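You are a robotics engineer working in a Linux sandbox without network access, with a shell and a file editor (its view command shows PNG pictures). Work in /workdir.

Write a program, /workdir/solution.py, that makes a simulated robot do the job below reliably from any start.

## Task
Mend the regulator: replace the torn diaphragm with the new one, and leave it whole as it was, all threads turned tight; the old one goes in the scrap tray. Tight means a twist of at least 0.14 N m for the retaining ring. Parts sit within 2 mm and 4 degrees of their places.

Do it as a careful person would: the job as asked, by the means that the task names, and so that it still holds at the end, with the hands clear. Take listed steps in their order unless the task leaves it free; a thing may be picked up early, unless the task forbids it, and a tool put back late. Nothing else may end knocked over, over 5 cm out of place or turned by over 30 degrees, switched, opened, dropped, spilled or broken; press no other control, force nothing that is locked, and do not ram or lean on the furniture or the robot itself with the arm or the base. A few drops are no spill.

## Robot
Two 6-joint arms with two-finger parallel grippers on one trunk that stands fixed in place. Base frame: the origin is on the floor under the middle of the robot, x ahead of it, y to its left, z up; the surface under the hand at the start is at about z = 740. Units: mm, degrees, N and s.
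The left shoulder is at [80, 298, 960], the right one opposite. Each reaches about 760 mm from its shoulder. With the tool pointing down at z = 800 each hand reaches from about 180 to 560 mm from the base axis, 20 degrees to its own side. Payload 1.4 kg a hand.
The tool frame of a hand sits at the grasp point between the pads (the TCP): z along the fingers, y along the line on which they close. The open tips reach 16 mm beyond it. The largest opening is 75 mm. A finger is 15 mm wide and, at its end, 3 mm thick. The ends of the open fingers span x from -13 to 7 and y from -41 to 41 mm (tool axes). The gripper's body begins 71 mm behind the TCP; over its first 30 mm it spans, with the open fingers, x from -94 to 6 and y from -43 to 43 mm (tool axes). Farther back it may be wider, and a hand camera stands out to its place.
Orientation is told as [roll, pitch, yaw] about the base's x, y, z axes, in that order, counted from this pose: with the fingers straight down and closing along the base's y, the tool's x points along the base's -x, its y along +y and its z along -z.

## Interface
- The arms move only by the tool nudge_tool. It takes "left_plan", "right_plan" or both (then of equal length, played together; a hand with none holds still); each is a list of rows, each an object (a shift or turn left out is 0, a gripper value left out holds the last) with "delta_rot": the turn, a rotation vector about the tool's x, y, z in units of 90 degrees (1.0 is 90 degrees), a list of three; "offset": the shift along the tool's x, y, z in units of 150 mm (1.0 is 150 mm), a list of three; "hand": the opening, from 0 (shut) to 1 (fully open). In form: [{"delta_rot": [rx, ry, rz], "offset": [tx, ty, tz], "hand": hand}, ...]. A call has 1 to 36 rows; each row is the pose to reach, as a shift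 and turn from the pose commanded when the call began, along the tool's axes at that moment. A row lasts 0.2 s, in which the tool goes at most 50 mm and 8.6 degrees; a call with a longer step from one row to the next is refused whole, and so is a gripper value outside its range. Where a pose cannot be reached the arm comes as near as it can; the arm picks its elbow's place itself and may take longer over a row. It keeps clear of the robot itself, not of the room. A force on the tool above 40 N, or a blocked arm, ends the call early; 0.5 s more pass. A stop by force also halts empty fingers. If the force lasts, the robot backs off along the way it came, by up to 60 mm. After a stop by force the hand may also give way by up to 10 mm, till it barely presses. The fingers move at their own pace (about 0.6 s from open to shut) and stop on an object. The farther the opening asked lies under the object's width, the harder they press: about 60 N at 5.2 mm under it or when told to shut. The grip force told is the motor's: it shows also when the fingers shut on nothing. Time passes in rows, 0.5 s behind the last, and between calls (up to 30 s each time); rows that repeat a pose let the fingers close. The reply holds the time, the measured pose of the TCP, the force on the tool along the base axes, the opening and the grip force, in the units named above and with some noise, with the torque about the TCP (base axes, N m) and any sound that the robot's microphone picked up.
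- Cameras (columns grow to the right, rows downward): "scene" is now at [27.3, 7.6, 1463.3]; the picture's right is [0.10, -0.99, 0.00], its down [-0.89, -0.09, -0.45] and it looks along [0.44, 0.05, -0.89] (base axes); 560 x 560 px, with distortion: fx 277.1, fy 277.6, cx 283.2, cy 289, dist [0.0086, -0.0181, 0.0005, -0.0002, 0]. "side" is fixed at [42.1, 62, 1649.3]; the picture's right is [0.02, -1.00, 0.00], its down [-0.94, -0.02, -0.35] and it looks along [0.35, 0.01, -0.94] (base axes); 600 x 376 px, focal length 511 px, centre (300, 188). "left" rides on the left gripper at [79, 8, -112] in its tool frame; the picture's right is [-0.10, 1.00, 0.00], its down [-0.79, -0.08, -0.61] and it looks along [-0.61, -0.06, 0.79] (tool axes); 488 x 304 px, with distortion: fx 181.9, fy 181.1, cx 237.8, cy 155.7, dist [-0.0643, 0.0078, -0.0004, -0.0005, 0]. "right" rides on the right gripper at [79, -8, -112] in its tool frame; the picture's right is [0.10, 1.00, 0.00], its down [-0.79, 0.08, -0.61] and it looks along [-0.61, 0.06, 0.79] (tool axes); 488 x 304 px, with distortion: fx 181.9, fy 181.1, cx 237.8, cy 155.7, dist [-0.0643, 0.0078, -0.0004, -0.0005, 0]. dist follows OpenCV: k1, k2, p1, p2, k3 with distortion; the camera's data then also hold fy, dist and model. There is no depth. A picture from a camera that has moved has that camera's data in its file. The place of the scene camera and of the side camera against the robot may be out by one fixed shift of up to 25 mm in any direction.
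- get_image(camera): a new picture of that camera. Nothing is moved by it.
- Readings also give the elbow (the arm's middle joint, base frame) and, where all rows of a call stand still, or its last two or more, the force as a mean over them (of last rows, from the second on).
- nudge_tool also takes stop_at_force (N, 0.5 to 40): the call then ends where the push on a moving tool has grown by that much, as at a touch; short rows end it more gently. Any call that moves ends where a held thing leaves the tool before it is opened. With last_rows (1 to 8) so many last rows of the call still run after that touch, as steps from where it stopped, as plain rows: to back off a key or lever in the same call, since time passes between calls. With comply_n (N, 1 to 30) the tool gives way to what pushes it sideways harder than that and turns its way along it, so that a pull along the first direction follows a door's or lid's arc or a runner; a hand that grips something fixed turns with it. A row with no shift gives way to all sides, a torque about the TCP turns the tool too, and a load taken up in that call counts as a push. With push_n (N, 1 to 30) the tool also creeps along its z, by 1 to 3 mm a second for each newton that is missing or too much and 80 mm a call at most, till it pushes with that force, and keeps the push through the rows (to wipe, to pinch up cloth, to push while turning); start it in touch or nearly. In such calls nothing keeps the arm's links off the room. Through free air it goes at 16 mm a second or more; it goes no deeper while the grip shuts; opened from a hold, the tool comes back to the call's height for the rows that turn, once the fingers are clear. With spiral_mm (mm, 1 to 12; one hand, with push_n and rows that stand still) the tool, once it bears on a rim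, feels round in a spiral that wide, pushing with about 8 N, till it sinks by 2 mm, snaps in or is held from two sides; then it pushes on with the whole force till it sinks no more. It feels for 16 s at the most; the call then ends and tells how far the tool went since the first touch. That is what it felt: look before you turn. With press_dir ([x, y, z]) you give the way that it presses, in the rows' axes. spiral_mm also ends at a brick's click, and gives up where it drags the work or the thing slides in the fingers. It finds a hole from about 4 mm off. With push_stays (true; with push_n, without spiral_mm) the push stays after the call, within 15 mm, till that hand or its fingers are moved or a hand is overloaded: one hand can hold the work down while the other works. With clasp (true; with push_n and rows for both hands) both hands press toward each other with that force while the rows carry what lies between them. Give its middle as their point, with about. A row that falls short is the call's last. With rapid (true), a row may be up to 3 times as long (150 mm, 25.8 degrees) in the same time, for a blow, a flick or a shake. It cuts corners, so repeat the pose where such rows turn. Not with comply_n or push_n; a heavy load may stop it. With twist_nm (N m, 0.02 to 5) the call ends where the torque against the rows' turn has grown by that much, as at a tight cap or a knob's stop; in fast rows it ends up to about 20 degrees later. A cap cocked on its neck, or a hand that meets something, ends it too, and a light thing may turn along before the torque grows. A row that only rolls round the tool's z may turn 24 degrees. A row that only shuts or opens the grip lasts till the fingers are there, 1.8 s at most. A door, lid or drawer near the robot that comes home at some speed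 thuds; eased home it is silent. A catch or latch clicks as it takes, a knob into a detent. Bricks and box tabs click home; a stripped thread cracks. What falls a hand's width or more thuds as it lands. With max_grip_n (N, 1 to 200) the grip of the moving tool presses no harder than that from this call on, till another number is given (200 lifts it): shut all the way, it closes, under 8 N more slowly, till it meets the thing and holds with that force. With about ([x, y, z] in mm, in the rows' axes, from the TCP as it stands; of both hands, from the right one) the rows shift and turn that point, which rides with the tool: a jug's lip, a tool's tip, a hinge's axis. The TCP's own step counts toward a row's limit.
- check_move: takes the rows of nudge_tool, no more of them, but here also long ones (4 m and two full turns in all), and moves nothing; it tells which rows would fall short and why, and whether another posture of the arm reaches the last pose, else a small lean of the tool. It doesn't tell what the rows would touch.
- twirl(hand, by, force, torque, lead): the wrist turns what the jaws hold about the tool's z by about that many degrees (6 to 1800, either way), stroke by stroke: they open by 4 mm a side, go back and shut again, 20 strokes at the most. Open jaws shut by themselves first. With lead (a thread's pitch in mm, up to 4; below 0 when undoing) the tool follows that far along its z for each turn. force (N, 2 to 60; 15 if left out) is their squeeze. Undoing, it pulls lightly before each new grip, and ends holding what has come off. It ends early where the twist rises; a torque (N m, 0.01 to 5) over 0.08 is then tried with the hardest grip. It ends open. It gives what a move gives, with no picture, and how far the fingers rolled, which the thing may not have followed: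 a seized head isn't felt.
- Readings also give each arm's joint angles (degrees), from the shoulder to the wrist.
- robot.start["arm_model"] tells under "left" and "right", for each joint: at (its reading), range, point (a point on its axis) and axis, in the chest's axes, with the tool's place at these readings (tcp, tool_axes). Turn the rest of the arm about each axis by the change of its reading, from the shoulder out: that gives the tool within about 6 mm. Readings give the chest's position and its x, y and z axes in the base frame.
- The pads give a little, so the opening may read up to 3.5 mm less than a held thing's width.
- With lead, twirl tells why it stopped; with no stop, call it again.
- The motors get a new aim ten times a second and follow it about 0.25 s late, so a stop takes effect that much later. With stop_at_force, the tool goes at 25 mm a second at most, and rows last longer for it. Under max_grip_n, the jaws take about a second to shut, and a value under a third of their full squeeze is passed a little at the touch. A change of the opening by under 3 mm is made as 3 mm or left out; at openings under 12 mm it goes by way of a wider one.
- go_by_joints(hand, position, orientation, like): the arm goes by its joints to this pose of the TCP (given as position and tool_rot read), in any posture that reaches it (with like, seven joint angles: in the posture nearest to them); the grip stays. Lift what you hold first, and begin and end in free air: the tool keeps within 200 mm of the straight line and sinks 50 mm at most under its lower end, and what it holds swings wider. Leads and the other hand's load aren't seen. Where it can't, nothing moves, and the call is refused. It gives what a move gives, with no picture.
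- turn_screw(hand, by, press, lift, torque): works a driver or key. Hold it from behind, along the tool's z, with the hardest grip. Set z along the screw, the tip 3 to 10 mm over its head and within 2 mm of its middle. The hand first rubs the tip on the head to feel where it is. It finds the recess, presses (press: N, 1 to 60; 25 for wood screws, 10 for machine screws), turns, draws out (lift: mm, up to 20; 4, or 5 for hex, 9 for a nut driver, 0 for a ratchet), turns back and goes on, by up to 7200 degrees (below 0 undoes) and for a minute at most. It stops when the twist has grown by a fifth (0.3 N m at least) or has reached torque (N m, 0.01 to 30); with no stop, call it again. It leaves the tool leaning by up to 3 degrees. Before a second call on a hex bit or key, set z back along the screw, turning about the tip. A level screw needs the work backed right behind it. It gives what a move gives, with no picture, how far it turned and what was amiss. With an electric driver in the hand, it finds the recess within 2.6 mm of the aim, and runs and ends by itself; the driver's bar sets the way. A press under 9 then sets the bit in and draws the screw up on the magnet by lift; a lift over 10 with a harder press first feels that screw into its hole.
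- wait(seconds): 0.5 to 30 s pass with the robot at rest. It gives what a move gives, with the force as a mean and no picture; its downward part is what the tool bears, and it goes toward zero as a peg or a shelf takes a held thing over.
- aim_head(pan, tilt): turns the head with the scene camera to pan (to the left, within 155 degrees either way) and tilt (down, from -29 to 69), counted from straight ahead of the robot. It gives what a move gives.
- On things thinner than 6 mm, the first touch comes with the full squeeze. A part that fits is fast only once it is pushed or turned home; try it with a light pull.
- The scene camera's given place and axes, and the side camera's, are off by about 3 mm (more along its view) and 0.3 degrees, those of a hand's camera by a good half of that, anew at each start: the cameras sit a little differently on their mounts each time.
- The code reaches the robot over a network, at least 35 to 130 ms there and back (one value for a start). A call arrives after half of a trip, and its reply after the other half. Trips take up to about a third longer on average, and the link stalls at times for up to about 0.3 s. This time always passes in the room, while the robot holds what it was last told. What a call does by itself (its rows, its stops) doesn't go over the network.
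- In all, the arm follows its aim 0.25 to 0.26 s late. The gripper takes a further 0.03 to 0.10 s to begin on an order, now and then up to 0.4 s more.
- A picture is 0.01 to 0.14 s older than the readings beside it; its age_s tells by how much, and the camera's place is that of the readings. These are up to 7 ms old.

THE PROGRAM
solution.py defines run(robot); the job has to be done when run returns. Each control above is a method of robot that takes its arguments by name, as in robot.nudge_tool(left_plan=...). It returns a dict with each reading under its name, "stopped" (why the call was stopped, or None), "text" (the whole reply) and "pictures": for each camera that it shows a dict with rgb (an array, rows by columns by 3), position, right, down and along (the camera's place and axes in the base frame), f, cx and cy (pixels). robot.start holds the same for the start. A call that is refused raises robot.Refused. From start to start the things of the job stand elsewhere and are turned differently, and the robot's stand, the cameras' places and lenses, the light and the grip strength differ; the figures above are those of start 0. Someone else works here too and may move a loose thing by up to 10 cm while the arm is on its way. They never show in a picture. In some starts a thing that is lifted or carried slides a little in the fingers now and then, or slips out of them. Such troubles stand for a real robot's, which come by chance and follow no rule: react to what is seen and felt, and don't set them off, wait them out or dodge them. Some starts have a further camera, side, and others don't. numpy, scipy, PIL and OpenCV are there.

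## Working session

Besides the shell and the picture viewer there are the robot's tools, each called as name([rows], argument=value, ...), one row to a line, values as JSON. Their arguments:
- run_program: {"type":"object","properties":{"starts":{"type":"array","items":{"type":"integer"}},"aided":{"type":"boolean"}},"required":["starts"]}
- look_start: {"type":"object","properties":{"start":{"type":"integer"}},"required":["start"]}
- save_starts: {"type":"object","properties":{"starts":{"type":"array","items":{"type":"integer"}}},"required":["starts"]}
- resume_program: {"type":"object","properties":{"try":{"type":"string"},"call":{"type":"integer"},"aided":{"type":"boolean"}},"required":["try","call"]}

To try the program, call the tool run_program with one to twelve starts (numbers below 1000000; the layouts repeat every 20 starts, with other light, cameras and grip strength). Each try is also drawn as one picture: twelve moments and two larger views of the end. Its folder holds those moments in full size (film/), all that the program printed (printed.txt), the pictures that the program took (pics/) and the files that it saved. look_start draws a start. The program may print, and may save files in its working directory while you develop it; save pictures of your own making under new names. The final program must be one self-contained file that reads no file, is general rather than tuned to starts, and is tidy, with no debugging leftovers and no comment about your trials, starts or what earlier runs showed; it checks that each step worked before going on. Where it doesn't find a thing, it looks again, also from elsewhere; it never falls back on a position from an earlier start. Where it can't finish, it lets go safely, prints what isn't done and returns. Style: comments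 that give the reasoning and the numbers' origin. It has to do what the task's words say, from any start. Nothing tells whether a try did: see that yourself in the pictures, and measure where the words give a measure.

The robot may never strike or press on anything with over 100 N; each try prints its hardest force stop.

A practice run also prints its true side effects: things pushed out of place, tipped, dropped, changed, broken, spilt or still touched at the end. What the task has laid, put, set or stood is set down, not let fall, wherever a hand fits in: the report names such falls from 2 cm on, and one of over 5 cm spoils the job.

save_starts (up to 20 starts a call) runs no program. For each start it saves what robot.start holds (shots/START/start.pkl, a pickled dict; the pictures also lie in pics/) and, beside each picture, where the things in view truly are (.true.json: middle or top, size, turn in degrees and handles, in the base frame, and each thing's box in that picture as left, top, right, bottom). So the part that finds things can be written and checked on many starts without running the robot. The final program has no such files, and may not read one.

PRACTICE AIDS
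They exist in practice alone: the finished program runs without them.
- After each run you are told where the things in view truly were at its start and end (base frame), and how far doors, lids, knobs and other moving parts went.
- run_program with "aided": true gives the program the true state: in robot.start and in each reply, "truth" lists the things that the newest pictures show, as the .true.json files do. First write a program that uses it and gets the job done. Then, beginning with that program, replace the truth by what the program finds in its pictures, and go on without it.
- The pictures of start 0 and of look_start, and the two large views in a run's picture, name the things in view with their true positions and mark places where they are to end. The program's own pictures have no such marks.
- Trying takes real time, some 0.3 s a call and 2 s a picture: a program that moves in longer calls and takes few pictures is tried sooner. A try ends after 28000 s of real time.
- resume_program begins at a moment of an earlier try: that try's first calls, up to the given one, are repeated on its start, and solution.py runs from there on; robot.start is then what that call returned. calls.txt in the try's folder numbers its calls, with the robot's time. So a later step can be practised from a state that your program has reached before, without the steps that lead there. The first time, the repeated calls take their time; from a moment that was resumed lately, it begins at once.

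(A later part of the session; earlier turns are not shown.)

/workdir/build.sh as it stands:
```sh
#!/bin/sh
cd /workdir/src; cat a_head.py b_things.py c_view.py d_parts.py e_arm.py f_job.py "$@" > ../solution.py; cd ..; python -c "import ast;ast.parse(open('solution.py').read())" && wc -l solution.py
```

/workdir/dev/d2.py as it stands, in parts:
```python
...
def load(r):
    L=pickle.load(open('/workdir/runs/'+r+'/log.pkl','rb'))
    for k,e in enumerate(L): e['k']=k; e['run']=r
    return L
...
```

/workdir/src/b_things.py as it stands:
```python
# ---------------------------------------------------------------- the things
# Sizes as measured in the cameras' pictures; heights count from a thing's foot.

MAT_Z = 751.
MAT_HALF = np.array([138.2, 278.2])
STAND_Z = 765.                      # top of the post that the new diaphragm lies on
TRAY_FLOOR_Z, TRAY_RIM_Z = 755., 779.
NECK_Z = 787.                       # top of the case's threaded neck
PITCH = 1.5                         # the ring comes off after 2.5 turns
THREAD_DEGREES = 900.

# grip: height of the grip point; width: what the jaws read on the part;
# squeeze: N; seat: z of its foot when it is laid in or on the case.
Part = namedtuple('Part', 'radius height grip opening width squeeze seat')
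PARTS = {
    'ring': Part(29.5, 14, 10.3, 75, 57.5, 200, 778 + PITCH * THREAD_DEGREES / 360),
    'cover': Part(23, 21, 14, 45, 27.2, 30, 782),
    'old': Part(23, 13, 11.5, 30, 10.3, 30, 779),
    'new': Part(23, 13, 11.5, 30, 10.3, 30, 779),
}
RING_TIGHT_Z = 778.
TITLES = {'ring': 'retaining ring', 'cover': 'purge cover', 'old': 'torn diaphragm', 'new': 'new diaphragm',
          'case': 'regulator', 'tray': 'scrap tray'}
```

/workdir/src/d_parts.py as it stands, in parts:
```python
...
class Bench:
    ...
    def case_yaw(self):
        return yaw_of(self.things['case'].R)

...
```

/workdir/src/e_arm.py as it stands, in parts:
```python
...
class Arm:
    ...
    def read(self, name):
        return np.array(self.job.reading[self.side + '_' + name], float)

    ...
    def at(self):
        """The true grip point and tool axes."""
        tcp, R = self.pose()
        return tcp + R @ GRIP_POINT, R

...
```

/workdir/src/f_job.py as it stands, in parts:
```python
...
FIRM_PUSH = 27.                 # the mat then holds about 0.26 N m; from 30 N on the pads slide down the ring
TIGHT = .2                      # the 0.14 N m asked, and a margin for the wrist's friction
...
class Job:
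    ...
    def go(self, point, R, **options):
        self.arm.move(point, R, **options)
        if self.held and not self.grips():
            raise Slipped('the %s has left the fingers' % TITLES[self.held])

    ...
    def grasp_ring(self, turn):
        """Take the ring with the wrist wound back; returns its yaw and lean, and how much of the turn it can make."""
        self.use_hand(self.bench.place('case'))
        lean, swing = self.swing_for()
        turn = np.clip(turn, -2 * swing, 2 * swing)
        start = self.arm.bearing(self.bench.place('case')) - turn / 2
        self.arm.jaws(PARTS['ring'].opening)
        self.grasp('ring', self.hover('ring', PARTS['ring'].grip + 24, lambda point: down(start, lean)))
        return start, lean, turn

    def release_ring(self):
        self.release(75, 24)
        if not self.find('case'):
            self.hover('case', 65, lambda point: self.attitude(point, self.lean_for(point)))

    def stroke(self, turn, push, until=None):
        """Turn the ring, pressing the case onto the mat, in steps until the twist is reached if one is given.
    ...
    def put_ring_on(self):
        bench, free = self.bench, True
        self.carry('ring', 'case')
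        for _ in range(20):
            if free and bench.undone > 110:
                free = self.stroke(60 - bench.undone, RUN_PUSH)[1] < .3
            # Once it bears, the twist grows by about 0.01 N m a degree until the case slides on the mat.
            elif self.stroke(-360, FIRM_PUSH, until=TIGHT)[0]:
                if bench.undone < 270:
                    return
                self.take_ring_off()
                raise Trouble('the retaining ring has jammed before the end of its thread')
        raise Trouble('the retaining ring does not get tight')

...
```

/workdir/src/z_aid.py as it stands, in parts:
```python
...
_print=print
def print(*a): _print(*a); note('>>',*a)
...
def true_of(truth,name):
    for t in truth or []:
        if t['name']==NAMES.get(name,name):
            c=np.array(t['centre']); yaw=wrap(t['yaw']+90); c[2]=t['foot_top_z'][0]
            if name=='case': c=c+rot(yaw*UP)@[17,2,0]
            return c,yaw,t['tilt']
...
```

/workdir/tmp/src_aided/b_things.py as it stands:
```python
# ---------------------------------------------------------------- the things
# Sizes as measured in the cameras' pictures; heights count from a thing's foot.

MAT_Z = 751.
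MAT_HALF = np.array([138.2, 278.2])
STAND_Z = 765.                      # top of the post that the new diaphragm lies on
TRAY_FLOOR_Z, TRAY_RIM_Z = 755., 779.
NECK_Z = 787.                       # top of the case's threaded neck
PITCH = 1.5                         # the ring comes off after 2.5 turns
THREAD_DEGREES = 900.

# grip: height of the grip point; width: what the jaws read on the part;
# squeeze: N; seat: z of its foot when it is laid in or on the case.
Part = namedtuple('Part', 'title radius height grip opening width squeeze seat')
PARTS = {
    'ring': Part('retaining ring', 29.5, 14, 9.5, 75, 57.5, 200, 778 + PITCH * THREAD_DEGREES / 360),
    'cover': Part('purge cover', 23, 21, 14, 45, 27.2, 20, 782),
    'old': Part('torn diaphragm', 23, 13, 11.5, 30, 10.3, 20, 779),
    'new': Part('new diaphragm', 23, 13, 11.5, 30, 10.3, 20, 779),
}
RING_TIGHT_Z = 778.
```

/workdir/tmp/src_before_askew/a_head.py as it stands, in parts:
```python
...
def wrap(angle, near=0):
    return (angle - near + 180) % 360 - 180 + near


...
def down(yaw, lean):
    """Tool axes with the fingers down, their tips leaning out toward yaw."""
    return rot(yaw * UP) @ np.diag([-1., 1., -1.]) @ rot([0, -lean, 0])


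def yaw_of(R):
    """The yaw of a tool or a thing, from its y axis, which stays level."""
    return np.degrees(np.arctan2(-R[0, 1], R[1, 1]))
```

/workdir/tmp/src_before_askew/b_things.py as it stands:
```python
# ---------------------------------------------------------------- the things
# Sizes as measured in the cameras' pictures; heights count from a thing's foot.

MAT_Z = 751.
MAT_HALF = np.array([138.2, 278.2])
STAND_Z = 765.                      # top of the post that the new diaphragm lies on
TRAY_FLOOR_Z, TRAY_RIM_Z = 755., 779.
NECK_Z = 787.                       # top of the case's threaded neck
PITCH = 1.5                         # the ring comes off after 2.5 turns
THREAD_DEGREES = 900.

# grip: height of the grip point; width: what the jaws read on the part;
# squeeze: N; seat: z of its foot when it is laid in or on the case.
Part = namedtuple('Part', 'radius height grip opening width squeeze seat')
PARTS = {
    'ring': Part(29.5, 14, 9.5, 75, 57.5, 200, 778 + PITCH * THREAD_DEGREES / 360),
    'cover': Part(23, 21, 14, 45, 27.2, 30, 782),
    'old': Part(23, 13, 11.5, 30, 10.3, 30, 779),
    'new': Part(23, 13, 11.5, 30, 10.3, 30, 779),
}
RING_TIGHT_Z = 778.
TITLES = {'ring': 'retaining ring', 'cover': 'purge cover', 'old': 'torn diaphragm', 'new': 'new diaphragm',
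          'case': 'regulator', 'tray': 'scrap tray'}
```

```bash
cd /workdir; cp solution.py fallback_029.py; ls runs/029_start63; head -120 runs/029_start63/calls.txt | cut -c1-220
```

```text
calls.txt
film
film.png
pics
printed.txt
solution.py
1 2.4 s nudge_tool
2 4.4 s nudge_tool
3 5.5 s aim_head
4 5.6 s get_image
5 9.8 s nudge_tool
6 9.9 s get_image
7 11.3 s nudge_tool
8 12.5 s nudge_tool
9 12.6 s get_image
10 14.3 s nudge_tool
11 14.4 s get_image
12 15.7 s nudge_tool
13 17.1 s nudge_tool
14 17.1 s get_image
15 18.0 s nudge_tool
16 19.0 s nudge_tool
17 19.1 s get_image
18 21.1 s nudge_tool
19 21.9 s nudge_tool
20 22.7 s nudge_tool
21 23.5 s nudge_tool
22 24.3 s nudge_tool
23 25.1 s nudge_tool
24 25.9 s nudge_tool
25 26.7 s nudge_tool
26 27.5 s nudge_tool
27 28.9 s nudge_tool
28 30.5 s nudge_tool
29 32.3 s nudge_tool
30 33.9 s nudge_tool
31 34.7 s nudge_tool
32 35.7 s nudge_tool
33 36.9 s nudge_tool
34 37.0 s get_image
35 39.8 s nudge_tool
36 39.9 s get_image
37 42.0 s nudge_tool
38 42.8 s nudge_tool
39 43.6 s nudge_tool
40 44.4 s nudge_tool
41 45.9 s nudge_tool
42 46.9 s nudge_tool
43 50.9 s nudge_tool
44 51.9 s nudge_tool
45 52.6 s nudge_tool
46 53.6 s nudge_tool
47 54.8 s nudge_tool
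48 54.9 s get_image
49 58.6 s nudge_tool
50 58.7 s get_image
51 60.7 s nudge_tool
52 61.5 s nudge_tool
53 62.3 s nudge_tool
54 63.0 s nudge_tool
55 64.2 s nudge_tool
56 65.1 s nudge_tool
57 65.9 s nudge_tool
58 66.9 s nudge_tool
59 67.7 s nudge_tool
60 68.5 s nudge_tool
61 70.0 s nudge_tool
62 71.0 s nudge_tool
63 75.1 s nudge_tool
64 76.1 s nudge_tool
65 76.8 s nudge_tool
66 77.8 s nudge_tool
67 79.0 s nudge_tool
68 79.1 s get_image
69 82.9 s nudge_tool
70 83.0 s get_image
71 85.0 s nudge_tool
72 85.8 s nudge_tool
73 86.6 s nudge_tool
74 88.1 s nudge_tool
75 89.1 s nudge_tool
76 93.1 s nudge_tool
77 94.1 s nudge_tool
78 94.9 s nudge_tool
79 95.9 s nudge_tool
80 97.1 s nudge_tool
81 97.2 s get_image
82 100.8 s nudge_tool
83 100.8 s get_image
84 102.9 s nudge_tool
85 104.3 s nudge_tool
86 105.3 s nudge_tool
87 109.3 s nudge_tool
88 110.3 s nudge_tool
89 111.1 s nudge_tool
90 112.1 s nudge_tool
91 113.3 s nudge_tool
92 113.4 s get_image
93 117.1 s nudge_tool
94 117.2 s get_image
95 119.2 s nudge_tool
96 120.0 s nudge_tool
97 120.7 s nudge_tool
98 122.2 s nudge_tool
99 123.2 s nudge_tool
100 127.2 s nudge_tool
101 128.2 s nudge_tool
102 129.0 s nudge_tool
103 130.0 s nudge_tool
104 131.2 s nudge_tool
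105 131.3 s get_image
106 134.3 s nudge_tool
107 134.4 s get_image
108 136.3 s nudge_tool
109 137.1 s nudge_tool
110 137.9 s nudge_tool
111 138.7 s nudge_tool
112 139.5 s nudge_tool
113 141.0 s nudge_tool
114 142.0 s nudge_tool
115 144.3 s nudge_tool
116 145.3 s nudge_tool
117 146.1 s nudge_tool
118 147.1 s nudge_tool
119 148.2 s nudge_tool
120 148.3 s get_image
```

View /workdir/runs/029_start63/film.png

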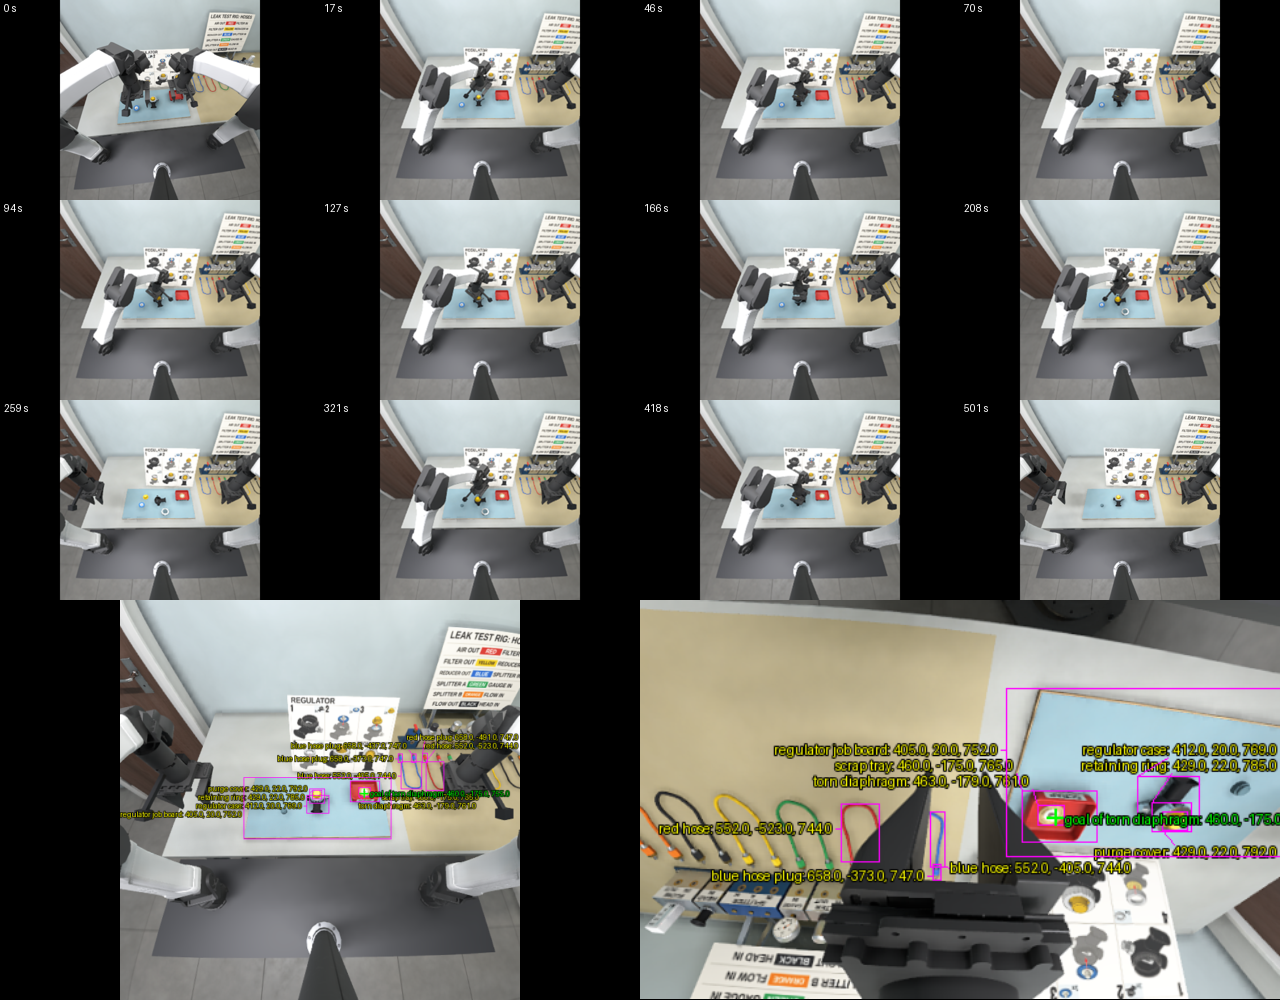

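```bash
cd /workdir; ./build.sh z_aid.py
```

```text
1335 solution.py
```

run_program(starts=[63,32], aided=true)

```text
start 63: the program ran to its end; ended at 455 s after 387 calls; force stops 0; side effects: none; picture: runs/030_start63/film.png
truly, at the start (base frame, mm): new diaphragm middle [375.0, 155.0, 771.0], turned 90.0 degrees; purge cover middle [430.0, 20.0, 792.0], turned -90.0 degrees; retaining ring middle [430.0, 20.0, 785.0], turned -90.0 degrees; scrap top [460.0, -175.0, 755.0], turned -90.0 degrees; scrap tray middle [460.0, -175.0, 765.0], turned -90.0 degrees; regulator case middle [413.0, 18.0, 769.0], turned -90.0 degrees; regulator job board middle [405.0, 20.0, 752.0], turned -90.0 degrees; regulator leaflet middle [671.0, -79.0, 873.0], turned -92.0 degrees; blue hose middle [552.0, -405.0, 744.0]
truly, at the end (base frame, mm): new diaphragm middle [430.0, 22.0, 785.0], turned 68.0 degrees; purge cover middle [430.0, 22.0, 792.0], turned -94.0 degrees; retaining ring middle [430.0, 22.0, 785.0], turned 21.0 degrees; torn diaphragm middle [460.0, -178.0, 761.0], turned -109.0 degrees; scrap top [460.0, -175.0, 755.0], turned -90.0 degrees; scrap tray middle [460.0, -175.0, 765.0], turned -90.0 degrees; blue hose middle [552.0, -405.0, 744.0]; red hose middle [552.0, -523.0, 744.0]; regulator case middle [413.0, 20.0, 769.0], turned -92.0 degrees; regulator job board middle [405.0, 20.0, 752.0], turned -90.0 degrees; blue hose plug middle [658.0, -373.0, 747.0], turned -90.0 degrees; blue hose plug middle [658.0, -437.0, 747.0], turned -90.0 degrees; red hose plug middle [658.0, -491.0, 747.0], turned -90.0 degrees
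The regulator is mended and tight, and the torn diaphragm lies in the scrap tray.

start 32: the program ran to its end; ended at 447 s after 365 calls; force stops 0; side effects: none; picture: runs/030_start32/film.png
truly, at the start (base frame, mm): new diaphragm middle [275.0, 155.0, 771.0], turned 90.0 degrees; purge cover middle [330.0, 20.0, 792.0], turned -90.0 degrees; retaining ring middle [330.0, 20.0, 785.0], turned -90.0 degrees; scrap top [360.0, -175.0, 755.0], turned -90.0 degrees; regulator case middle [313.0, 18.0, 769.0], turned -90.0 degrees; scrap tray middle [360.0, -175.0, 765.0], turned -90.0 degrees; regulator job board middle [305.0, 20.0, 752.0], turned -90.0 degrees; regulator leaflet middle [600.0, 11.0, 873.0], turned -92.0 degrees
truly, at the end (base frame, mm): new diaphragm middle [332.0, 20.0, 785.0], turned 81.0 degrees; purge cover middle [332.0, 20.0, 792.0], turned -96.0 degrees; retaining ring middle [332.0, 20.0, 785.0], turned 12.0 degrees; torn diaphragm middle [364.0, -180.0, 761.0], turned -114.0 degrees; scrap top [360.0, -175.0, 755.0], turned -90.0 degrees; blue hose middle [452.0, -405.0, 744.0]; scrap tray middle [360.0, -175.0, 765.0], turned -90.0 degrees; red hose middle [452.0, -523.0, 744.0]; blue hose plug middle [557.0, -373.0, 747.0], turned -90.0 degrees; blue hose plug middle [557.0, -437.0, 747.0], turned -90.0 degrees; red hose plug middle [557.0, -491.0, 747.0], turned -90.0 degrees; red hose plug middle [557.0, -555.0, 747.0], turned -90.0 degrees; green hose plug middle [557.0, -609.0, 747.0], turned -90.0 degrees; regulator case middle [315.0, 18.0, 769.0], turned -92.0 degrees; regulator job board middle [305.0, 20.0, 752.0], turned -90.0 degrees
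The regulator is mended and tight, and the torn diaphragm lies in the scrap tray.
```

```bash
cd /workdir; grep -E "STROKE|STEP|held|>>|!!" runs/030_start63/notes.txt | cut -c1-200; echo; grep -E "STROKE|STEP|held|>>|!!" runs/030_start32/notes.txt | cut -c1-200; sed -n 120,220p runs/029_start63/calls.txt | tr '\n' ';' | sed 's/nudge_tool/n/g; s/get_image/IMG/g'; ls runs/029_start63/pics | head -50
```

```text
STEP 0.0 find the work
STEP 5.5 take the retaining ring off
  STROKE (60, 27.0) {} (False, np.float64(0.025222130261400078)) undone 58 true rel 59.0
  STROKE (np.float64(932.0284175264292), 10.0) {} (False, np.float64(0.02838429558142153)) undone 229 true rel -125.0
  STROKE (np.float64(760.8746713234525), 10.0) {} (False, np.float64(0.022706369318491283)) undone 401 true rel 50.0
  STROKE (np.float64(588.7126463033389), 10.0) {} (False, np.float64(0.02842117617398888)) undone 572 true rel -134.0
  STROKE (np.float64(417.7874850999117), 10.0) {} (False, np.float64(0.0313150557797914)) undone 742 true rel 41.0
  STROKE (np.float64(247.65311808245542), 10.0) {} (False, np.float64(0.025606186473732726)) undone 914 true rel -144.0
  STROKE (np.float64(76.41433696344029), 10.0) {} (False, np.float64(0.02626288496280513)) undone 988 true rel -67.0
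   #23 held ring [-0.3 -0.   9. ] slid 2.7 tilt 12.0 share 0.63 False err [ 1.7 -0.3  1.8] tilt 0
STEP 154.9 lift the purge cover out
   #27 held cover [ 2.4 -0.8 12.2] slid 0.9 tilt 3.7 share 0.88 False err [-0.5  0.1  1.3] tilt 1
STEP 175.2 put the torn diaphragm in the scrap tray
   #35 held old [ 0.1  0.3 10.1] slid 2.8 tilt 0.0 share 0.62 False err [ 1.1 -0.4  1. ] tilt 0
STEP 211.3 put the new diaphragm in
   #39 held new [ 1.  -0.8 10. ] slid 0.8 tilt 3.0 share 0.70 False err [-0.9 -0.3  1.1] tilt 0
   #40 held new [ 1.2 -1.3 10.1] slid 1.3 tilt 1.5 share 0.73 False err [-0.6 -0.6  0.3] tilt 0
STEP 246.7 put the purge cover back
   #45 held cover [ 2.2  0.  14.8] slid 1.7 tilt 1.5 share 0.88 False err [-0.6  0.8 -0.4] tilt 0
   #46 held cover [ 2.4 -0.5 14.9] slid 1.6 tilt 0.7 share 0.89 False err [-0.7 -0.  -0. ] tilt 0
STEP 278.9 screw the retaining ring on tight
   #51 held ring [ 2.6  0.2 10.4] slid 0.2 tilt 1.5 share 0.68 False err [-0.2 -0.2  1.1] tilt 0
   #52 held ring [ 3.2 -0.  10.8] slid 0.7 tilt 1.5 share 0.71 False err [-0.5 -0.1  0.2] tilt 0
  STROKE (-840.0, 10.0) {} (False, np.float64(0.01707614793025428)) undone 727 true rel 118.0
  STROKE (np.float64(-667.3163497849073), 10.0) {} (False, np.float64(0.022745751082847102)) undone 555 true rel -56.0
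  STROKE (np.float64(-495.4593299208136), 10.0) {} (False, np.float64(0.02280865263714695)) undone 384 true rel 131.0
  STROKE (np.float64(-324.0872874054454), 10.0) {} (False, np.float64(0.01422748165546193)) undone 211 true rel -45.0
  STROKE (np.float64(-150.8710179671206), 10.0) {} (False, np.float64(0.026554404449354224)) undone 64 true rel 165.0
  STROKE (-360, 27.0) {'until': 0.2} (np.True_, np.float64(0.33451359495665434)) undone 15 true rel 112.0
STEP 432.0 set the regulator straight
STEP 450.2 take the hands away
>> The regulator is mended and tight, and the torn diaphragm lies in the scrap tray.

STEP 0.0 find the work
STEP 5.6 take the retaining ring off
  STROKE (60, 27.0) {} (False, np.float64(0.050464120403463535)) undone 56 true rel 60.0
  STROKE (np.float64(933.5518222448972), 10.0) {} (False, np.float64(0.002842441616180451)) undone 232 true rel -126.0
  STROKE (np.float64(758.146714061223), 10.0) {} (False, np.float64(0.01992630259464629)) undone 404 true rel 50.0
  STROKE (np.float64(585.9994767789605), 10.0) {} (False, np.float64(0.008556418329433331)) undone 578 true rel -135.0
  STROKE (np.float64(412.1924800604701), 10.0) {} (False, np.float64(0.022801824152572446)) undone 749 true rel 41.0
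  STROKE (np.float64(240.76791870805164), 10.0) {} (False, np.float64(0.025620435576646776)) undone 920 true rel -143.0
  STROKE (np.float64(69.62687675395682), 10.0) {} (False, np.float64(0.021660611703019146)) undone 988 true rel -73.0
   #23 held ring [-2.4  0.5  8. ] slid 4.0 tilt 18.0 share 0.50 True err [ 3.6 -1.6  2.6] tilt 1
STEP 153.7 lift the purge cover out
   #27 held cover [ 2.  0. 12.] slid 0.2 tilt 0.7 share 0.87 False err [ 0.6  0.4 -0.9] tilt 0
STEP 175.2 put the torn diaphragm in the scrap tray
   #35 held old [ 0.1 -1.3 10.6] slid 2.8 tilt 0.0 share 0.64 False err [ 1.4 -0.9  0.1] tilt 0
STEP 208.3 put the new diaphragm in
   #39 held new [ 2.8 -1.  11. ] slid 1.0 tilt 6.0 share 0.70 False err [-1.4 -0.2  0.4] tilt 0
   #40 held new [ 2.8 -0.5 11. ] slid 0.5 tilt 2.2 share 0.71 False err [-1.   0.   0.3] tilt 0
STEP 240.5 put the purge cover back
   #45 held cover [ 2.1 -0.7 13.5] slid 0.8 tilt 0.0 share 0.85 False err [-0.7  0.4  0.4] tilt 0
   #46 held cover [ 3.4 -0.7 14.2] slid 1.9 tilt 1.5 share 0.86 False err [-1.   0.9  1. ] tilt 0
STEP 273.6 screw the retaining ring on tight
   #51 held ring [ 2.4 -0.5 10. ] slid 0.7 tilt 1.5 share 0.67 False err [-0.7 -0.2  0.4] tilt 1
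   #52 held ring [ 2.4 -0.7 10. ] slid 0.9 tilt 0.7 share 0.69 False err [0.6 0.6 0.5] tilt 1
  STROKE (-840.0, 10.0) {} (False, np.float64(0.005678956938789476)) undone 725 true rel 109.0
  STROKE (np.float64(-664.9113254813375), 10.0) {} (False, np.float64(0.01138154502034044)) undone 551 true rel -66.0
  STROKE (np.float64(-491.1882583207956), 10.0) {} (False, np.float64(0.008547321289354488)) undone 377 true rel 117.0
  STROKE (np.float64(-317.19467978078603), 10.0) {} (False, np.float64(-0.0028417771262726926)) undone 201 true rel -58.0
  STROKE (np.float64(-140.74843988131158), 10.0) {} (False, np.float64(0.01067620042136701)) undone 62 true rel 162.0
  STROKE (-360, 27.0) {'until': 0.2} (np.True_, np.float64(0.2475214047671877)) undone 6 true rel 104.0
STEP 424.4 set the regulator straight
STEP 441.9 take the hands away
>> The regulator is mended and tight, and the torn diaphragm lies in the scrap tray.
120 148.3 s IMG;121 149.8 s n;122 150.5 s n;123 151.7 s n;124 152.7 s n;125 152.8 s IMG;126 154.6 s n;127 155.4 s n;128 156.2 s n;129 157.7 s n;130 158.7 s n;131 160.4 s n;132 161.4 s n;133 162.2 s n;134 163.2 s n;135 164.4 s n;136 164.5 s IMG;137 166.4 s n;138 166.5 s IMG;139 168.6 s n;140 169.4 s n;141 170.2 s n;142 171.0 s n;143 171.8 s n;144 172.6 s n;145 173.4 s n;146 174.8 s n;147 175.8 s n;148 178.8 s n;149 180.0 s n;150 180.8 s n;151 181.8 s n;152 183.0 s n;153 183.1 s IMG;154 185.3 s n;155 185.4 s IMG;156 187.0 s n;157 187.1 s IMG;158 188.8 s n;159 189.6 s n;160 191.1 s n;161 193.1 s n;162 193.2 s IMG;163 194.5 s n;164 196.1 s n;165 196.1 s IMG;166 198.3 s n;167 199.4 s n;168 200.2 s n;169 201.0 s n;170 202.0 s n;171 203.4 s n;172 203.5 s IMG;173 204.7 s n;174 205.9 s n;175 207.6 s n;176 207.7 s IMG;177 208.9 s n;178 209.0 s IMG;179 210.6 s n;180 212.4 s n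;181 213.6 s n;182 214.4 s n;183 216.0 s n;184 216.1 s IMG;185 217.8 s n;186 219.0 s n;187 219.8 s n;188 220.6 s n;189 221.6 s n;190 222.9 s n;191 223.0 s IMG;192 224.4 s n;193 226.8 s n;194 229.6 s n;195 229.7 s IMG;196 230.9 s n;197 232.1 s n;198 232.2 s IMG;199 234.1 s n;200 234.2 s IMG;201 235.4 s n;202 236.6 s n;203 236.7 s IMG;204 237.6 s n;205 238.8 s n;206 239.8 s n;207 239.9 s IMG;208 241.1 s n;209 241.2 s IMG;210 242.8 s n;211 244.4 s n;212 245.6 s n;213 246.4 s n;214 248.8 s n;215 248.9 s IMG;216 250.6 s n;217 251.7 s n;218 252.5 s n;219 253.3 s n;220 254.3 s n;000_left.json
000_left.png
000_right.json
000_right.png
000_scene.json
000_scene.png
000_side.json
000_side.png
005_scene.json
005_scene.png
007_left.json
007_left.png
011_left.json
011_left.png
013_left.json
013_left.png
017_left.json
017_left.png
020_left.json
020_left.png
040_left.json
040_left.png
043_left.json
043_left.png
057_left.json
057_left.png
060_left.json
060_left.png
081_left.json
081_left.png
084_left.json
084_left.png
097_left.json
097_left.png
100_left.json
100_left.png
110_left.json
110_left.png
113_left.json
113_left.png
125_left.json
125_left.png
128_left.json
128_left.png
142_left.json
142_left.png
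148_left.json
148_left.png
160_left.json
160_left.png
```

```bash
cd /workdir; cat src/z_break.py src/z_eng.py; awk '/STEP .*screw/,0' runs/030_start63/notes.txt | cut -c1-170 | tail -42
```

```text
def run(robot):
    j=Job(robot); j.survey(); b=j.bench
    start,lean,turn=j.grasp_ring(60); arm=j.arm; (point,R),cy=arm.at(),b.case_yaw(); j.go(point,down(start,lean),push=27); T=[]
    for a in range(3,43,3):
        j.go(point,down(start+a,lean),push=27,hold=2); T.append(-arm.read('wrist_torque')[2])
    F=arm.read('force')[2]; dz=arm.at()[0][2]-point[2]; turned=wrap(yaw_of(arm.at()[1])-yaw_of(R)); j.release_ring()
    _print('F %.0f dz %.1f g %.0f'%(F,dz,arm.read('grasp_force')),'T',np.round(np.array(T)*100).astype(int),'turned %.0f dragged %.0f'%(turned,wrap(b.case_yaw()-cy)))


def run(robot):
    j=Job(robot); j.survey(); b=j.bench; j.take_ring_off()
    for X in ((20,176) if b.stand[1]>130 else (60,110)):
        j.carry('ring','case'); note('X',X)
        j.stroke(-X,10); r=j.stroke(X+50,10); _print(X,r,b.undone)
        if r[1]*(X+50)>25 or X>130:
            if X<130: j.stroke(-176,10); j.stroke(176,10)
            _print('again',j.stroke(70,10))
        j.carry('ring','mat')
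    dump()
  grasp ring   t338 left [435.6  25.  792.6] aim [0.5 0.7 1.3] yaw 52 F [ 0.6 -0.8 -1.3] Tz -0.04 w 57.8 55.6
  push 10      t339 left [435.6  25.5 791.6] aim [ 0.   0.5 -1. ] yaw 52 F [ 1.7 -2.   9.2] Tz 0.03 w 57.8 55.2
  push 10      t343 left [433.6  24.1 790.5] aim [-1.9 -0.9 -2.1] yaw -124 F [-0.6  2.   9.5] Tz 0.05 w 57.8 54.9
   #58 see case OK 0.85 [435.3  26.9 751. ] 2 err [-0.1  2.   0. ] tilt 0 yawerr -2 edges 152
  STROKE (np.float64(-667.3163497849073), 10.0) {} (False, np.float64(0.022745751082847102)) undone 555 true rel -56.0
   #59 see case OK 0.90 [435.1  23.9 751. ] 4 err [-0.3 -1.   0. ] tilt 0 yawerr -0 edges 159
  grasp ring   t356 left [435.1  23.5 790.8] aim [ 0.  -0.4  0.2] yaw 52 F [-0.4 -0.2  0.2] Tz -0.01 w 57.2 55.4
  push 10      t357 left [435.3  24.3 789.8] aim [ 0.2  0.9 -1. ] yaw 52 F [ 3.  -0.7  8. ] Tz 0.01 w 57.2 54.7
  push 10      t361 left [433.7  24.  788.7] aim [-1.4  0.5 -2.1] yaw -124 F [-0.5  1.   7.9] Tz 0.06 w 57.2 55.1
   #60 see case OK 0.85 [434.6  27.1 751. ] 0 err [0.1 2.1 0. ] tilt 0 yawerr -1 edges 153
  STROKE (np.float64(-495.4593299208136), 10.0) {} (False, np.float64(0.02280865263714695)) undone 384 true rel 131.0
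   #61 see case OK 0.90 [434.1  24.9 751. ] 1 err [-0.4 -0.1  0. ] tilt 0 yawerr -0 edges 158
  grasp ring   t379 left [435.6  25.4 790.3] aim [1.6 0.5 0.4] yaw 52 F [ 0.2 -0.8  0.8] Tz 0.00 w 57.0 55.1
  push 10      t380 left [435.3  24.9 789.5] aim [-0.3 -0.5 -0.8] yaw 52 F [ 0.2 -0.1  9.2] Tz 0.02 w 57.0 55.1
  push 10      t384 left [434.1  23.5 788.6] aim [-1.5 -1.9 -1.6] yaw -123 F [ 0.2  0.  11.3] Tz 0.02 w 57.0 54.3
   #62 see case OK 0.85 [435.3  26.6 751. ] -2 err [0.8 1.9 0. ] tilt 0 yawerr -2 edges 151
  STROKE (np.float64(-324.0872874054454), 10.0) {} (False, np.float64(0.01422748165546193)) undone 211 true rel -45.0
   #63 see case OK 0.89 [434.6  23.9 751. ] 1 err [ 0.  -0.8  0. ] tilt 0 yawerr 0 edges 141
  grasp ring   t398 left [435.3  24.1 789. ] aim [ 0.8  0.3 -0.1] yaw 39 F [-1.   1.5 -0.4] Tz -0.02 w 57.5 54.6
  push 10      t399 left [435.4  25.4 788. ] aim [ 0.1  1.3 -1.1] yaw 39 F [-0.7  0.6 10.2] Tz 0.01 w 57.5 54.9
  push 10      t402 left [435.3  24.4 787.8] aim [ 0.   0.2 -1.3] yaw -111 F [ 0.8 -1.6  9.3] Tz 0.07 w 57.5 55.2
   #64 see case OK 0.87 [434.8  27.1 751. ] -4 err [0.2 1.7 0. ] tilt 0 yawerr -3 edges 152
  STROKE (np.float64(-150.8710179671206), 10.0) {} (False, np.float64(0.026554404449354224)) undone 64 true rel 165.0
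   #65 see case OK 0.88 [434.6  24.4 751. ] -0 err [-0.  -1.1  0. ] tilt 0 yawerr 1 edges 157
  grasp ring   t414 left [434.4  24.9 787.4] aim [-0.1  0.6 -1.2] yaw 52 F [ 0.7 -0.4 -0.4] Tz -0.01 w 57.8 54.6
  push 27      t416 left [430.7  27.1 782.7] aim [-3.7  2.2 -4.7] yaw 52 F [-0.8 -0.6 26.4] Tz -0.02 w 57.8 55.0
  push 27      t418 left [431.7  28.  782.7] aim [-2.7  3.  -4.7] yaw 41 F [-0.4  0.  25.4] Tz 0.02 w 57.8 54.7
  push 27      t419 left [431.8  27.9 782.7] aim [-2.6  2.9 -4.7] yaw 30 F [ 0.4 -0.4 26.6] Tz 0.04 w 57.8 54.9
  push 27      t421 left [431.5  27.5 782.4] aim [-2.9  2.5 -5. ] yaw 19 F [-0.1  0.3 24.6] Tz 0.05 w 57.8 55.6
  push 27      t422 left [431.4  26.8 782.4] aim [-3.   1.9 -4.9] yaw 9 F [-0.1  0.1 24.6] Tz 0.07 w 57.8 55.0
  push 27      t424 left [431.   26.6 782.3] aim [-3.5  1.7 -5.1] yaw -2 F [ 0.9 -1.1 25.8] Tz 0.12 w 57.8 55.1
  push 27      t426 left [430.8  27.1 782.3] aim [-3.7  2.1 -5.1] yaw -12 F [-0.5 -1.  24.8] Tz 0.28 w 57.8 54.9
  push 27      t427 left [430.4  27.1 782.3] aim [-4.   2.2 -5. ] yaw -23 F [-1.  -1.1 25.3] Tz 0.28 w 57.8 54.6
   #66 see case OK 0.91 [432.6  28.6 751. ] -25 err [-0.2  0.3  0. ] tilt 0 yawerr -0 edges 106
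  STROKE (-360, 27.0) {'until': 0.2} (np.True_, np.float64(0.33451359495665434)) undone 15 true rel 112.0
STEP 432.0 set the regulator straight
   #67 see case OK 0.94 [432.6  28.6 751. ] -26 err [-0.2  0.3  0. ] tilt 0 yawerr -1 edges 146
  grasp ring   t441 left [433.5  29.6 786.7] aim [ 0.9  1.  -1.6] yaw -48 F [ 0.9 -0.8  0.6] Tz 0.00 w 57.8 55.1
  push 2       t446 left [442.4  23.  786.3] aim [-0.9 -0.2 -0.4] yaw -24 F [-1.7  2.4  3.9] Tz 0.02 w 57.8 55.1
   #68 see case OK 0.94 [442.3  23.6 751. ] -1 err [-0.3  0.4  0. ] tilt 0 yawerr 0 edges 96
STEP 450.2 take the hands away
>> The regulator is mended and tight, and the torn diaphragm lies in the scrap tray.
```

```bash
cd /workdir; python - <<'E'
import cv2,numpy as np,glob
fs=sorted(glob.glob('runs/029_start63/pics/*_left.png'))
print([f[-12:-9] for f in fs])
sel=fs[15:23]
ims=[]
for f in sel:
    im=cv2.imread(f)[20:220,140:340]; im=(255*(im/255)**.7).astype(np.uint8); im=cv2.resize(im,None,fx=1.6,fy=1.6,interpolation=cv2.INTER_CUBIC); cv2.putText(im,f[-12:-9],(3,14),0,.5,(255,0,255),1); ims.append(im)
cv2.imwrite('tmp/a.png',np.vstack([np.hstack(ims[:4]),np.hstack(ims[4:8])]))
E
```

```text
['000', '007', '011', '013', '017', '020', '040', '043', '057', '060', '081', '084', '097', '100', '110', '113', '125', '128', '142', '148', '160', '163', '179', '182', '184', '189', '193', '200', '205', '207', '213', '221', '261', '263', '269', '272', '284', '286', '290', '292', '299', '301', '321', '322', '326', '328', '334', '336', '351', '352', '354', '365', '367', '378', '380', '390', '392', '405', '407', '416', '418', '437', '440', '454', '456', '473']
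```

View /workdir/tmp/a.png

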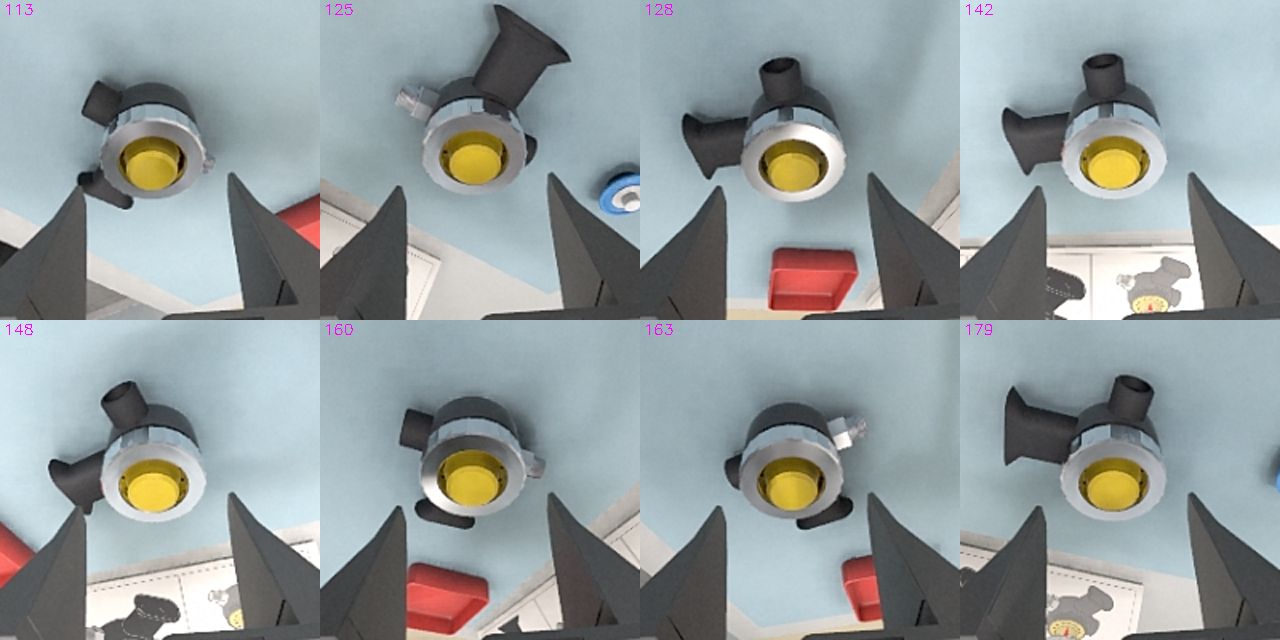

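```bash
cd /workdir; python - <<'E'
p='src/f_job.py'; s=open(p).read()
s=s.replace("""        turn = np.clip(turn, -2 * swing, 2 * swing)
""","""        turn /= max(1, np.ceil(abs(turn) / (2 * swing)))        # equal strokes: none ends just past the thread
""")
s=s.replace("self.stroke(-360, FIRM_PUSH, until=TIGHT)","self.stroke(-176, FIRM_PUSH, until=TIGHT)")
open(p,'w').write(s)
E
cat > src/z_break.py <<'E'


_Job2=Job
class Job(_Job2):
    def brk(j,tag):
        b=j.bench
        start,lean,turn=j.grasp_ring(60); arm=j.arm; (point,R),cy=arm.at(),b.case_yaw(); j.go(point,down(start,lean),push=27); T=[]
        t,c=true_of(j.truth,'ring'),true_of(j.truth,'case'); rel0=wrap(t[1]-c[1])
        for a in range(3,52,3):
            j.go(point,down(start+a,lean),push=27,hold=2); T.append(-arm.read('wrist_torque')[2])
        turned=wrap(yaw_of(arm.at()[1])-yaw_of(R)); j.release_ring(); dr=wrap(b.case_yaw()-cy); b.undone+=turned-dr
        t,c=true_of(j.truth,'ring'),true_of(j.truth,'case')
        _print(tag,'T',np.round(np.array(T)*100).astype(int),'turned %.0f dragged %.0f'%(turned,dr),'rel',rel0,wrap(t[1]-c[1]))
    def steps(s):
        st=super().steps()
        return st[:1]+[('b',lambda: s.brk('first'))]+st[1:2]+st[6:8]+[('b',lambda: s.brk('mine'))]
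E
./build.sh z_aid.py z_break.py
```

```text
1351 solution.py
```

run_program(starts=[64,65,66,67], aided=true)

```text
start 64: the program ran to its end; ended at 363 s after 310 calls; force stops 0; side effects: none; picture: runs/031_start64/film.png
truly, at the start (base frame, mm): new diaphragm middle [425.0, 105.0, 771.0], turned 90.0 degrees; purge cover middle [480.0, -30.0, 792.0], turned -90.0 degrees; retaining ring middle [480.0, -30.0, 785.0], turned -90.0 degrees; scrap top [510.0, -225.0, 755.0], turned -90.0 degrees; regulator case middle [463.0, -32.0, 769.0], turned -90.0 degrees; regulator job board middle [455.0, -30.0, 752.0], turned -90.0 degrees; scrap tray middle [510.0, -225.0, 765.0], turned -90.0 degrees
truly, at the end (base frame, mm): new diaphragm middle [425.0, 105.0, 771.0], turned 90.0 degrees; purge cover middle [482.0, -32.0, 792.0], turned -92.0 degrees; retaining ring middle [482.0, -32.0, 785.0], turned 66.0 degrees; scrap top [510.0, -225.0, 755.0], turned -90.0 degrees; regulator case middle [465.0, -35.0, 769.0], turned -89.0 degrees; regulator job board middle [455.0, -30.0, 752.0], turned -90.0 degrees; scrap tray middle [510.0, -225.0, 765.0], turned -90.0 degrees; regulator leaflet middle [744.0, -54.0, 873.0], turned -93.0 degrees; blue hose middle [602.0, -455.0, 744.0]
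first T [ 5 12 14 13 21  9  9  9  8 16 17  5  4  4  4 -2  4] turned 50 dragged 6 rel 0.0 44.0
mine T [ 4  4 12 13  8 13  9  6  4  6  8  5  6  1  1  5  1] turned 50 dragged 3 rel 109.0 155.0
The regulator is mended and tight, and the torn diaphragm lies in the scrap tray.

start 65: the program ran to its end; ended at 364 s after 298 calls; force stops 0; side effects: none; picture: runs/031_start65/film.png
truly, at the start (base frame, mm): new diaphragm middle [425.0, 155.0, 771.0], turned 90.0 degrees; purge cover middle [480.0, 20.0, 792.0], turned -90.0 degrees; retaining ring middle [480.0, 20.0, 785.0], turned -90.0 degrees; scrap top [510.0, -175.0, 755.0], turned -90.0 degrees; regulator case middle [463.0, 18.0, 769.0], turned -90.0 degrees; regulator job board middle [455.0, 20.0, 752.0], turned -90.0 degrees; scrap tray middle [510.0, -175.0, 765.0], turned -90.0 degrees
truly, at the end (base frame, mm): new diaphragm middle [425.0, 155.0, 771.0], turned 90.0 degrees; purge cover middle [480.0, 19.0, 792.0], turned -86.0 degrees; retaining ring middle [480.0, 19.0, 785.0], turned 69.0 degrees; scrap top [510.0, -175.0, 755.0], turned -90.0 degrees; regulator case middle [463.0, 16.0, 769.0], turned -89.0 degrees; regulator job board middle [455.0, 20.0, 752.0], turned -90.0 degrees; scrap tray middle [510.0, -175.0, 765.0], turned -90.0 degrees; regulator leaflet middle [748.0, 32.0, 873.0], turned -90.0 degrees; blue hose middle [602.0, -405.0, 744.0]; red hose middle [602.0, -523.0, 744.0]
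first T [11 16 16  9 13  9  6  4  7 -1  3  3  2  4  9  1  5] turned 51 dragged 6 rel 0.0 48.0
mine T [ 8 12 20  8 20  9  8 10  2  1  0  4  5  3  4  7  6] turned 50 dragged 5 rel 112.0 158.0
The regulator is mended and tight, and the torn diaphragm lies in the scrap tray.

start 66: the program ran to its end; ended at 374 s after 317 calls; force stops 0; side effects: none; picture: runs/031_start66/film.png
truly, at the start (base frame, mm): new diaphragm middle [325.0, 105.0, 771.0], turned 90.0 degrees; purge cover middle [380.0, -30.0, 792.0], turned -90.0 degrees; retaining ring middle [380.0, -30.0, 785.0], turned -90.0 degrees; scrap top [410.0, -225.0, 755.0], turned -90.0 degrees; regulator case middle [363.0, -32.0, 769.0], turned -90.0 degrees; regulator job board middle [355.0, -30.0, 752.0], turned -90.0 degrees; scrap tray middle [410.0, -225.0, 765.0], turned -90.0 degrees; regulator leaflet middle [641.0, -131.0, 873.0], turned -86.0 degrees; blue hose middle [502.0, -455.0, 744.0]
truly, at the end (base frame, mm): new diaphragm middle [325.0, 105.0, 771.0], turned 90.0 degrees; purge cover middle [379.0, -33.0, 792.0], turned -89.0 degrees; retaining ring middle [379.0, -33.0, 785.0], turned 91.0 degrees; scrap top [410.0, -225.0, 755.0], turned -90.0 degrees; regulator case middle [362.0, -35.0, 769.0], turned -90.0 degrees; regulator job board middle [355.0, -30.0, 752.0], turned -90.0 degrees; scrap tray middle [410.0, -225.0, 765.0], turned -90.0 degrees; regulator leaflet middle [641.0, -131.0, 873.0], turned -86.0 degrees; blue hose middle [502.0, -455.0, 744.0]
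first T [ 9 11 15 12  9  8  6  8  4  1 -2  2  7  3  0  3  5] turned 51 dragged 6 rel 0.0 47.0
mine T [11 13 12 10 15  6  9  6  1  5  7  1  6  0  7  5  5] turned 51 dragged 5 rel 133.0 -179.0
The regulator is mended and tight, and the torn diaphragm lies in the scrap tray.

start 67: the program ran to its end; ended at 390 s after 328 calls; force stops 0; side effects: none; picture: runs/031_start67/film.png
truly, at the start (base frame, mm): new diaphragm middle [275.0, 105.0, 771.0], turned 90.0 degrees; purge cover middle [330.0, -30.0, 792.0], turned -90.0 degrees; retaining ring middle [330.0, -30.0, 785.0], turned -90.0 degrees; scrap top [360.0, -225.0, 755.0], turned -90.0 degrees; regulator case middle [313.0, -32.0, 769.0], turned -90.0 degrees; scrap tray middle [360.0, -225.0, 765.0], turned -90.0 degrees; regulator job board middle [305.0, -30.0, 752.0], turned -90.0 degrees; regulator leaflet middle [621.0, -65.0, 873.0], turned -84.0 degrees; blue hose middle [452.0, -455.0, 744.0]; blue hose plug middle [558.0, -423.0, 747.0], turned -90.0 degrees
truly, at the end (base frame, mm): new diaphragm middle [275.0, 105.0, 771.0], turned 90.0 degrees; purge cover middle [331.0, -32.0, 792.0], turned -89.0 degrees; retaining ring middle [331.0, -32.0, 785.0], turned 72.0 degrees; scrap top [360.0, -225.0, 755.0], turned -90.0 degrees; regulator case middle [314.0, -35.0, 769.0], turned -87.0 degrees; regulator job board middle [305.0, -30.0, 752.0], turned -90.0 degrees; scrap tray middle [360.0, -225.0, 765.0], turned -90.0 degrees; regulator leaflet middle [621.0, -65.0, 873.0], turned -84.0 degrees; blue hose middle [452.0, -455.0, 744.0]
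first T [10 15 15 13 12  9  8  3  3  8  1  0  3  4  7  1  2] turned 51 dragged 6 rel 0.0 48.0
mine T [11 16 11 12  9  8  3  6  9  4  4  1 -2  5  6  4  4] turned 51 dragged 4 rel 112.0 159.0
The regulator is mended and tight, and the torn diaphragm lies in the scrap tray.
```

```bash
cd /workdir; cat > tmp/rel.py <<'E'
import sys; sys.path.insert(0,'/workdir/dev')
from d2 import *
for f in sorted(glob.glob('/workdir/runs/0[23]*/log.pkl')):
    r=f.split('/')[-2]
    try: L=load(r)
    except Exception as x: continue
    rels=[]
    for e in L[1:]:
        if not e.get('truth') or not e.get('bench'): continue
        t,c=true_of(e['truth'],'ring'),true_of(e['truth'],'case')
        if t and c and 'screw' in e['step'] or t and c and 'straight' in e['step']:
            rels.append((round(wrap(t[1]-c[1])),int(t[0][2]),e['held'],e['step'][-6:]))
    on=[x for x in rels if x[1] in (781,782) and not x[2]]
    if on and rels[-1][1]==778:
        print(r,[x[0] for x in on[:3]],rels[-1][0],'total',900+wrap(on[0][0]-rels[-1][0]-900))
E
python tmp/rel.py; python - <<'E'
import pickle
L=pickle.load(open('/workdir/runs/031_start64/log.pkl','rb'))
print([t for t in L[-1]['truth'] if 'ring' in t['name']]); print(L[-1]['reading'].keys())
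E
```

```text
030_start32 [-76, -76, -76] 104 total 900
030_start63 [-67, -67, -67] 113 total 900
031_start64 [-70, -70, -70] 109 total 901
031_start65 [-67, -67, -67] 112 total 901
031_start66 [-46, -46, -46] 133 total 901
031_start67 [-68, -68, -68] 112 total 900
[{'name': 'retaining ring', 'centre': [482.0, -32.0, 785.0], 'size': [59.0, 59.0, 14.0], 'yaw': 66.0, 'tilt': 0, 'foot_top_z': [778.0, 792.0]}]
dict_keys(['stopped', 'time_s', 'left_position', 'left_tool_rot', 'left_force', 'left_wrist_torque', 'left_width', 'left_grasp_force', 'left_joint angles', 'left_elbow', 'right_position', 'right_tool_rot', 'right_force', 'right_wrist_torque', 'right_width', 'right_grasp_force', 'right_joint angles', 'right_elbow', "right joints allow a turn about the tool's z of", 'chest position', 'chest axes', 'head pan, tilt'])
```

```bash
cd /workdir; ./build.sh z_aid.py
```

```text
1335 solution.py
```

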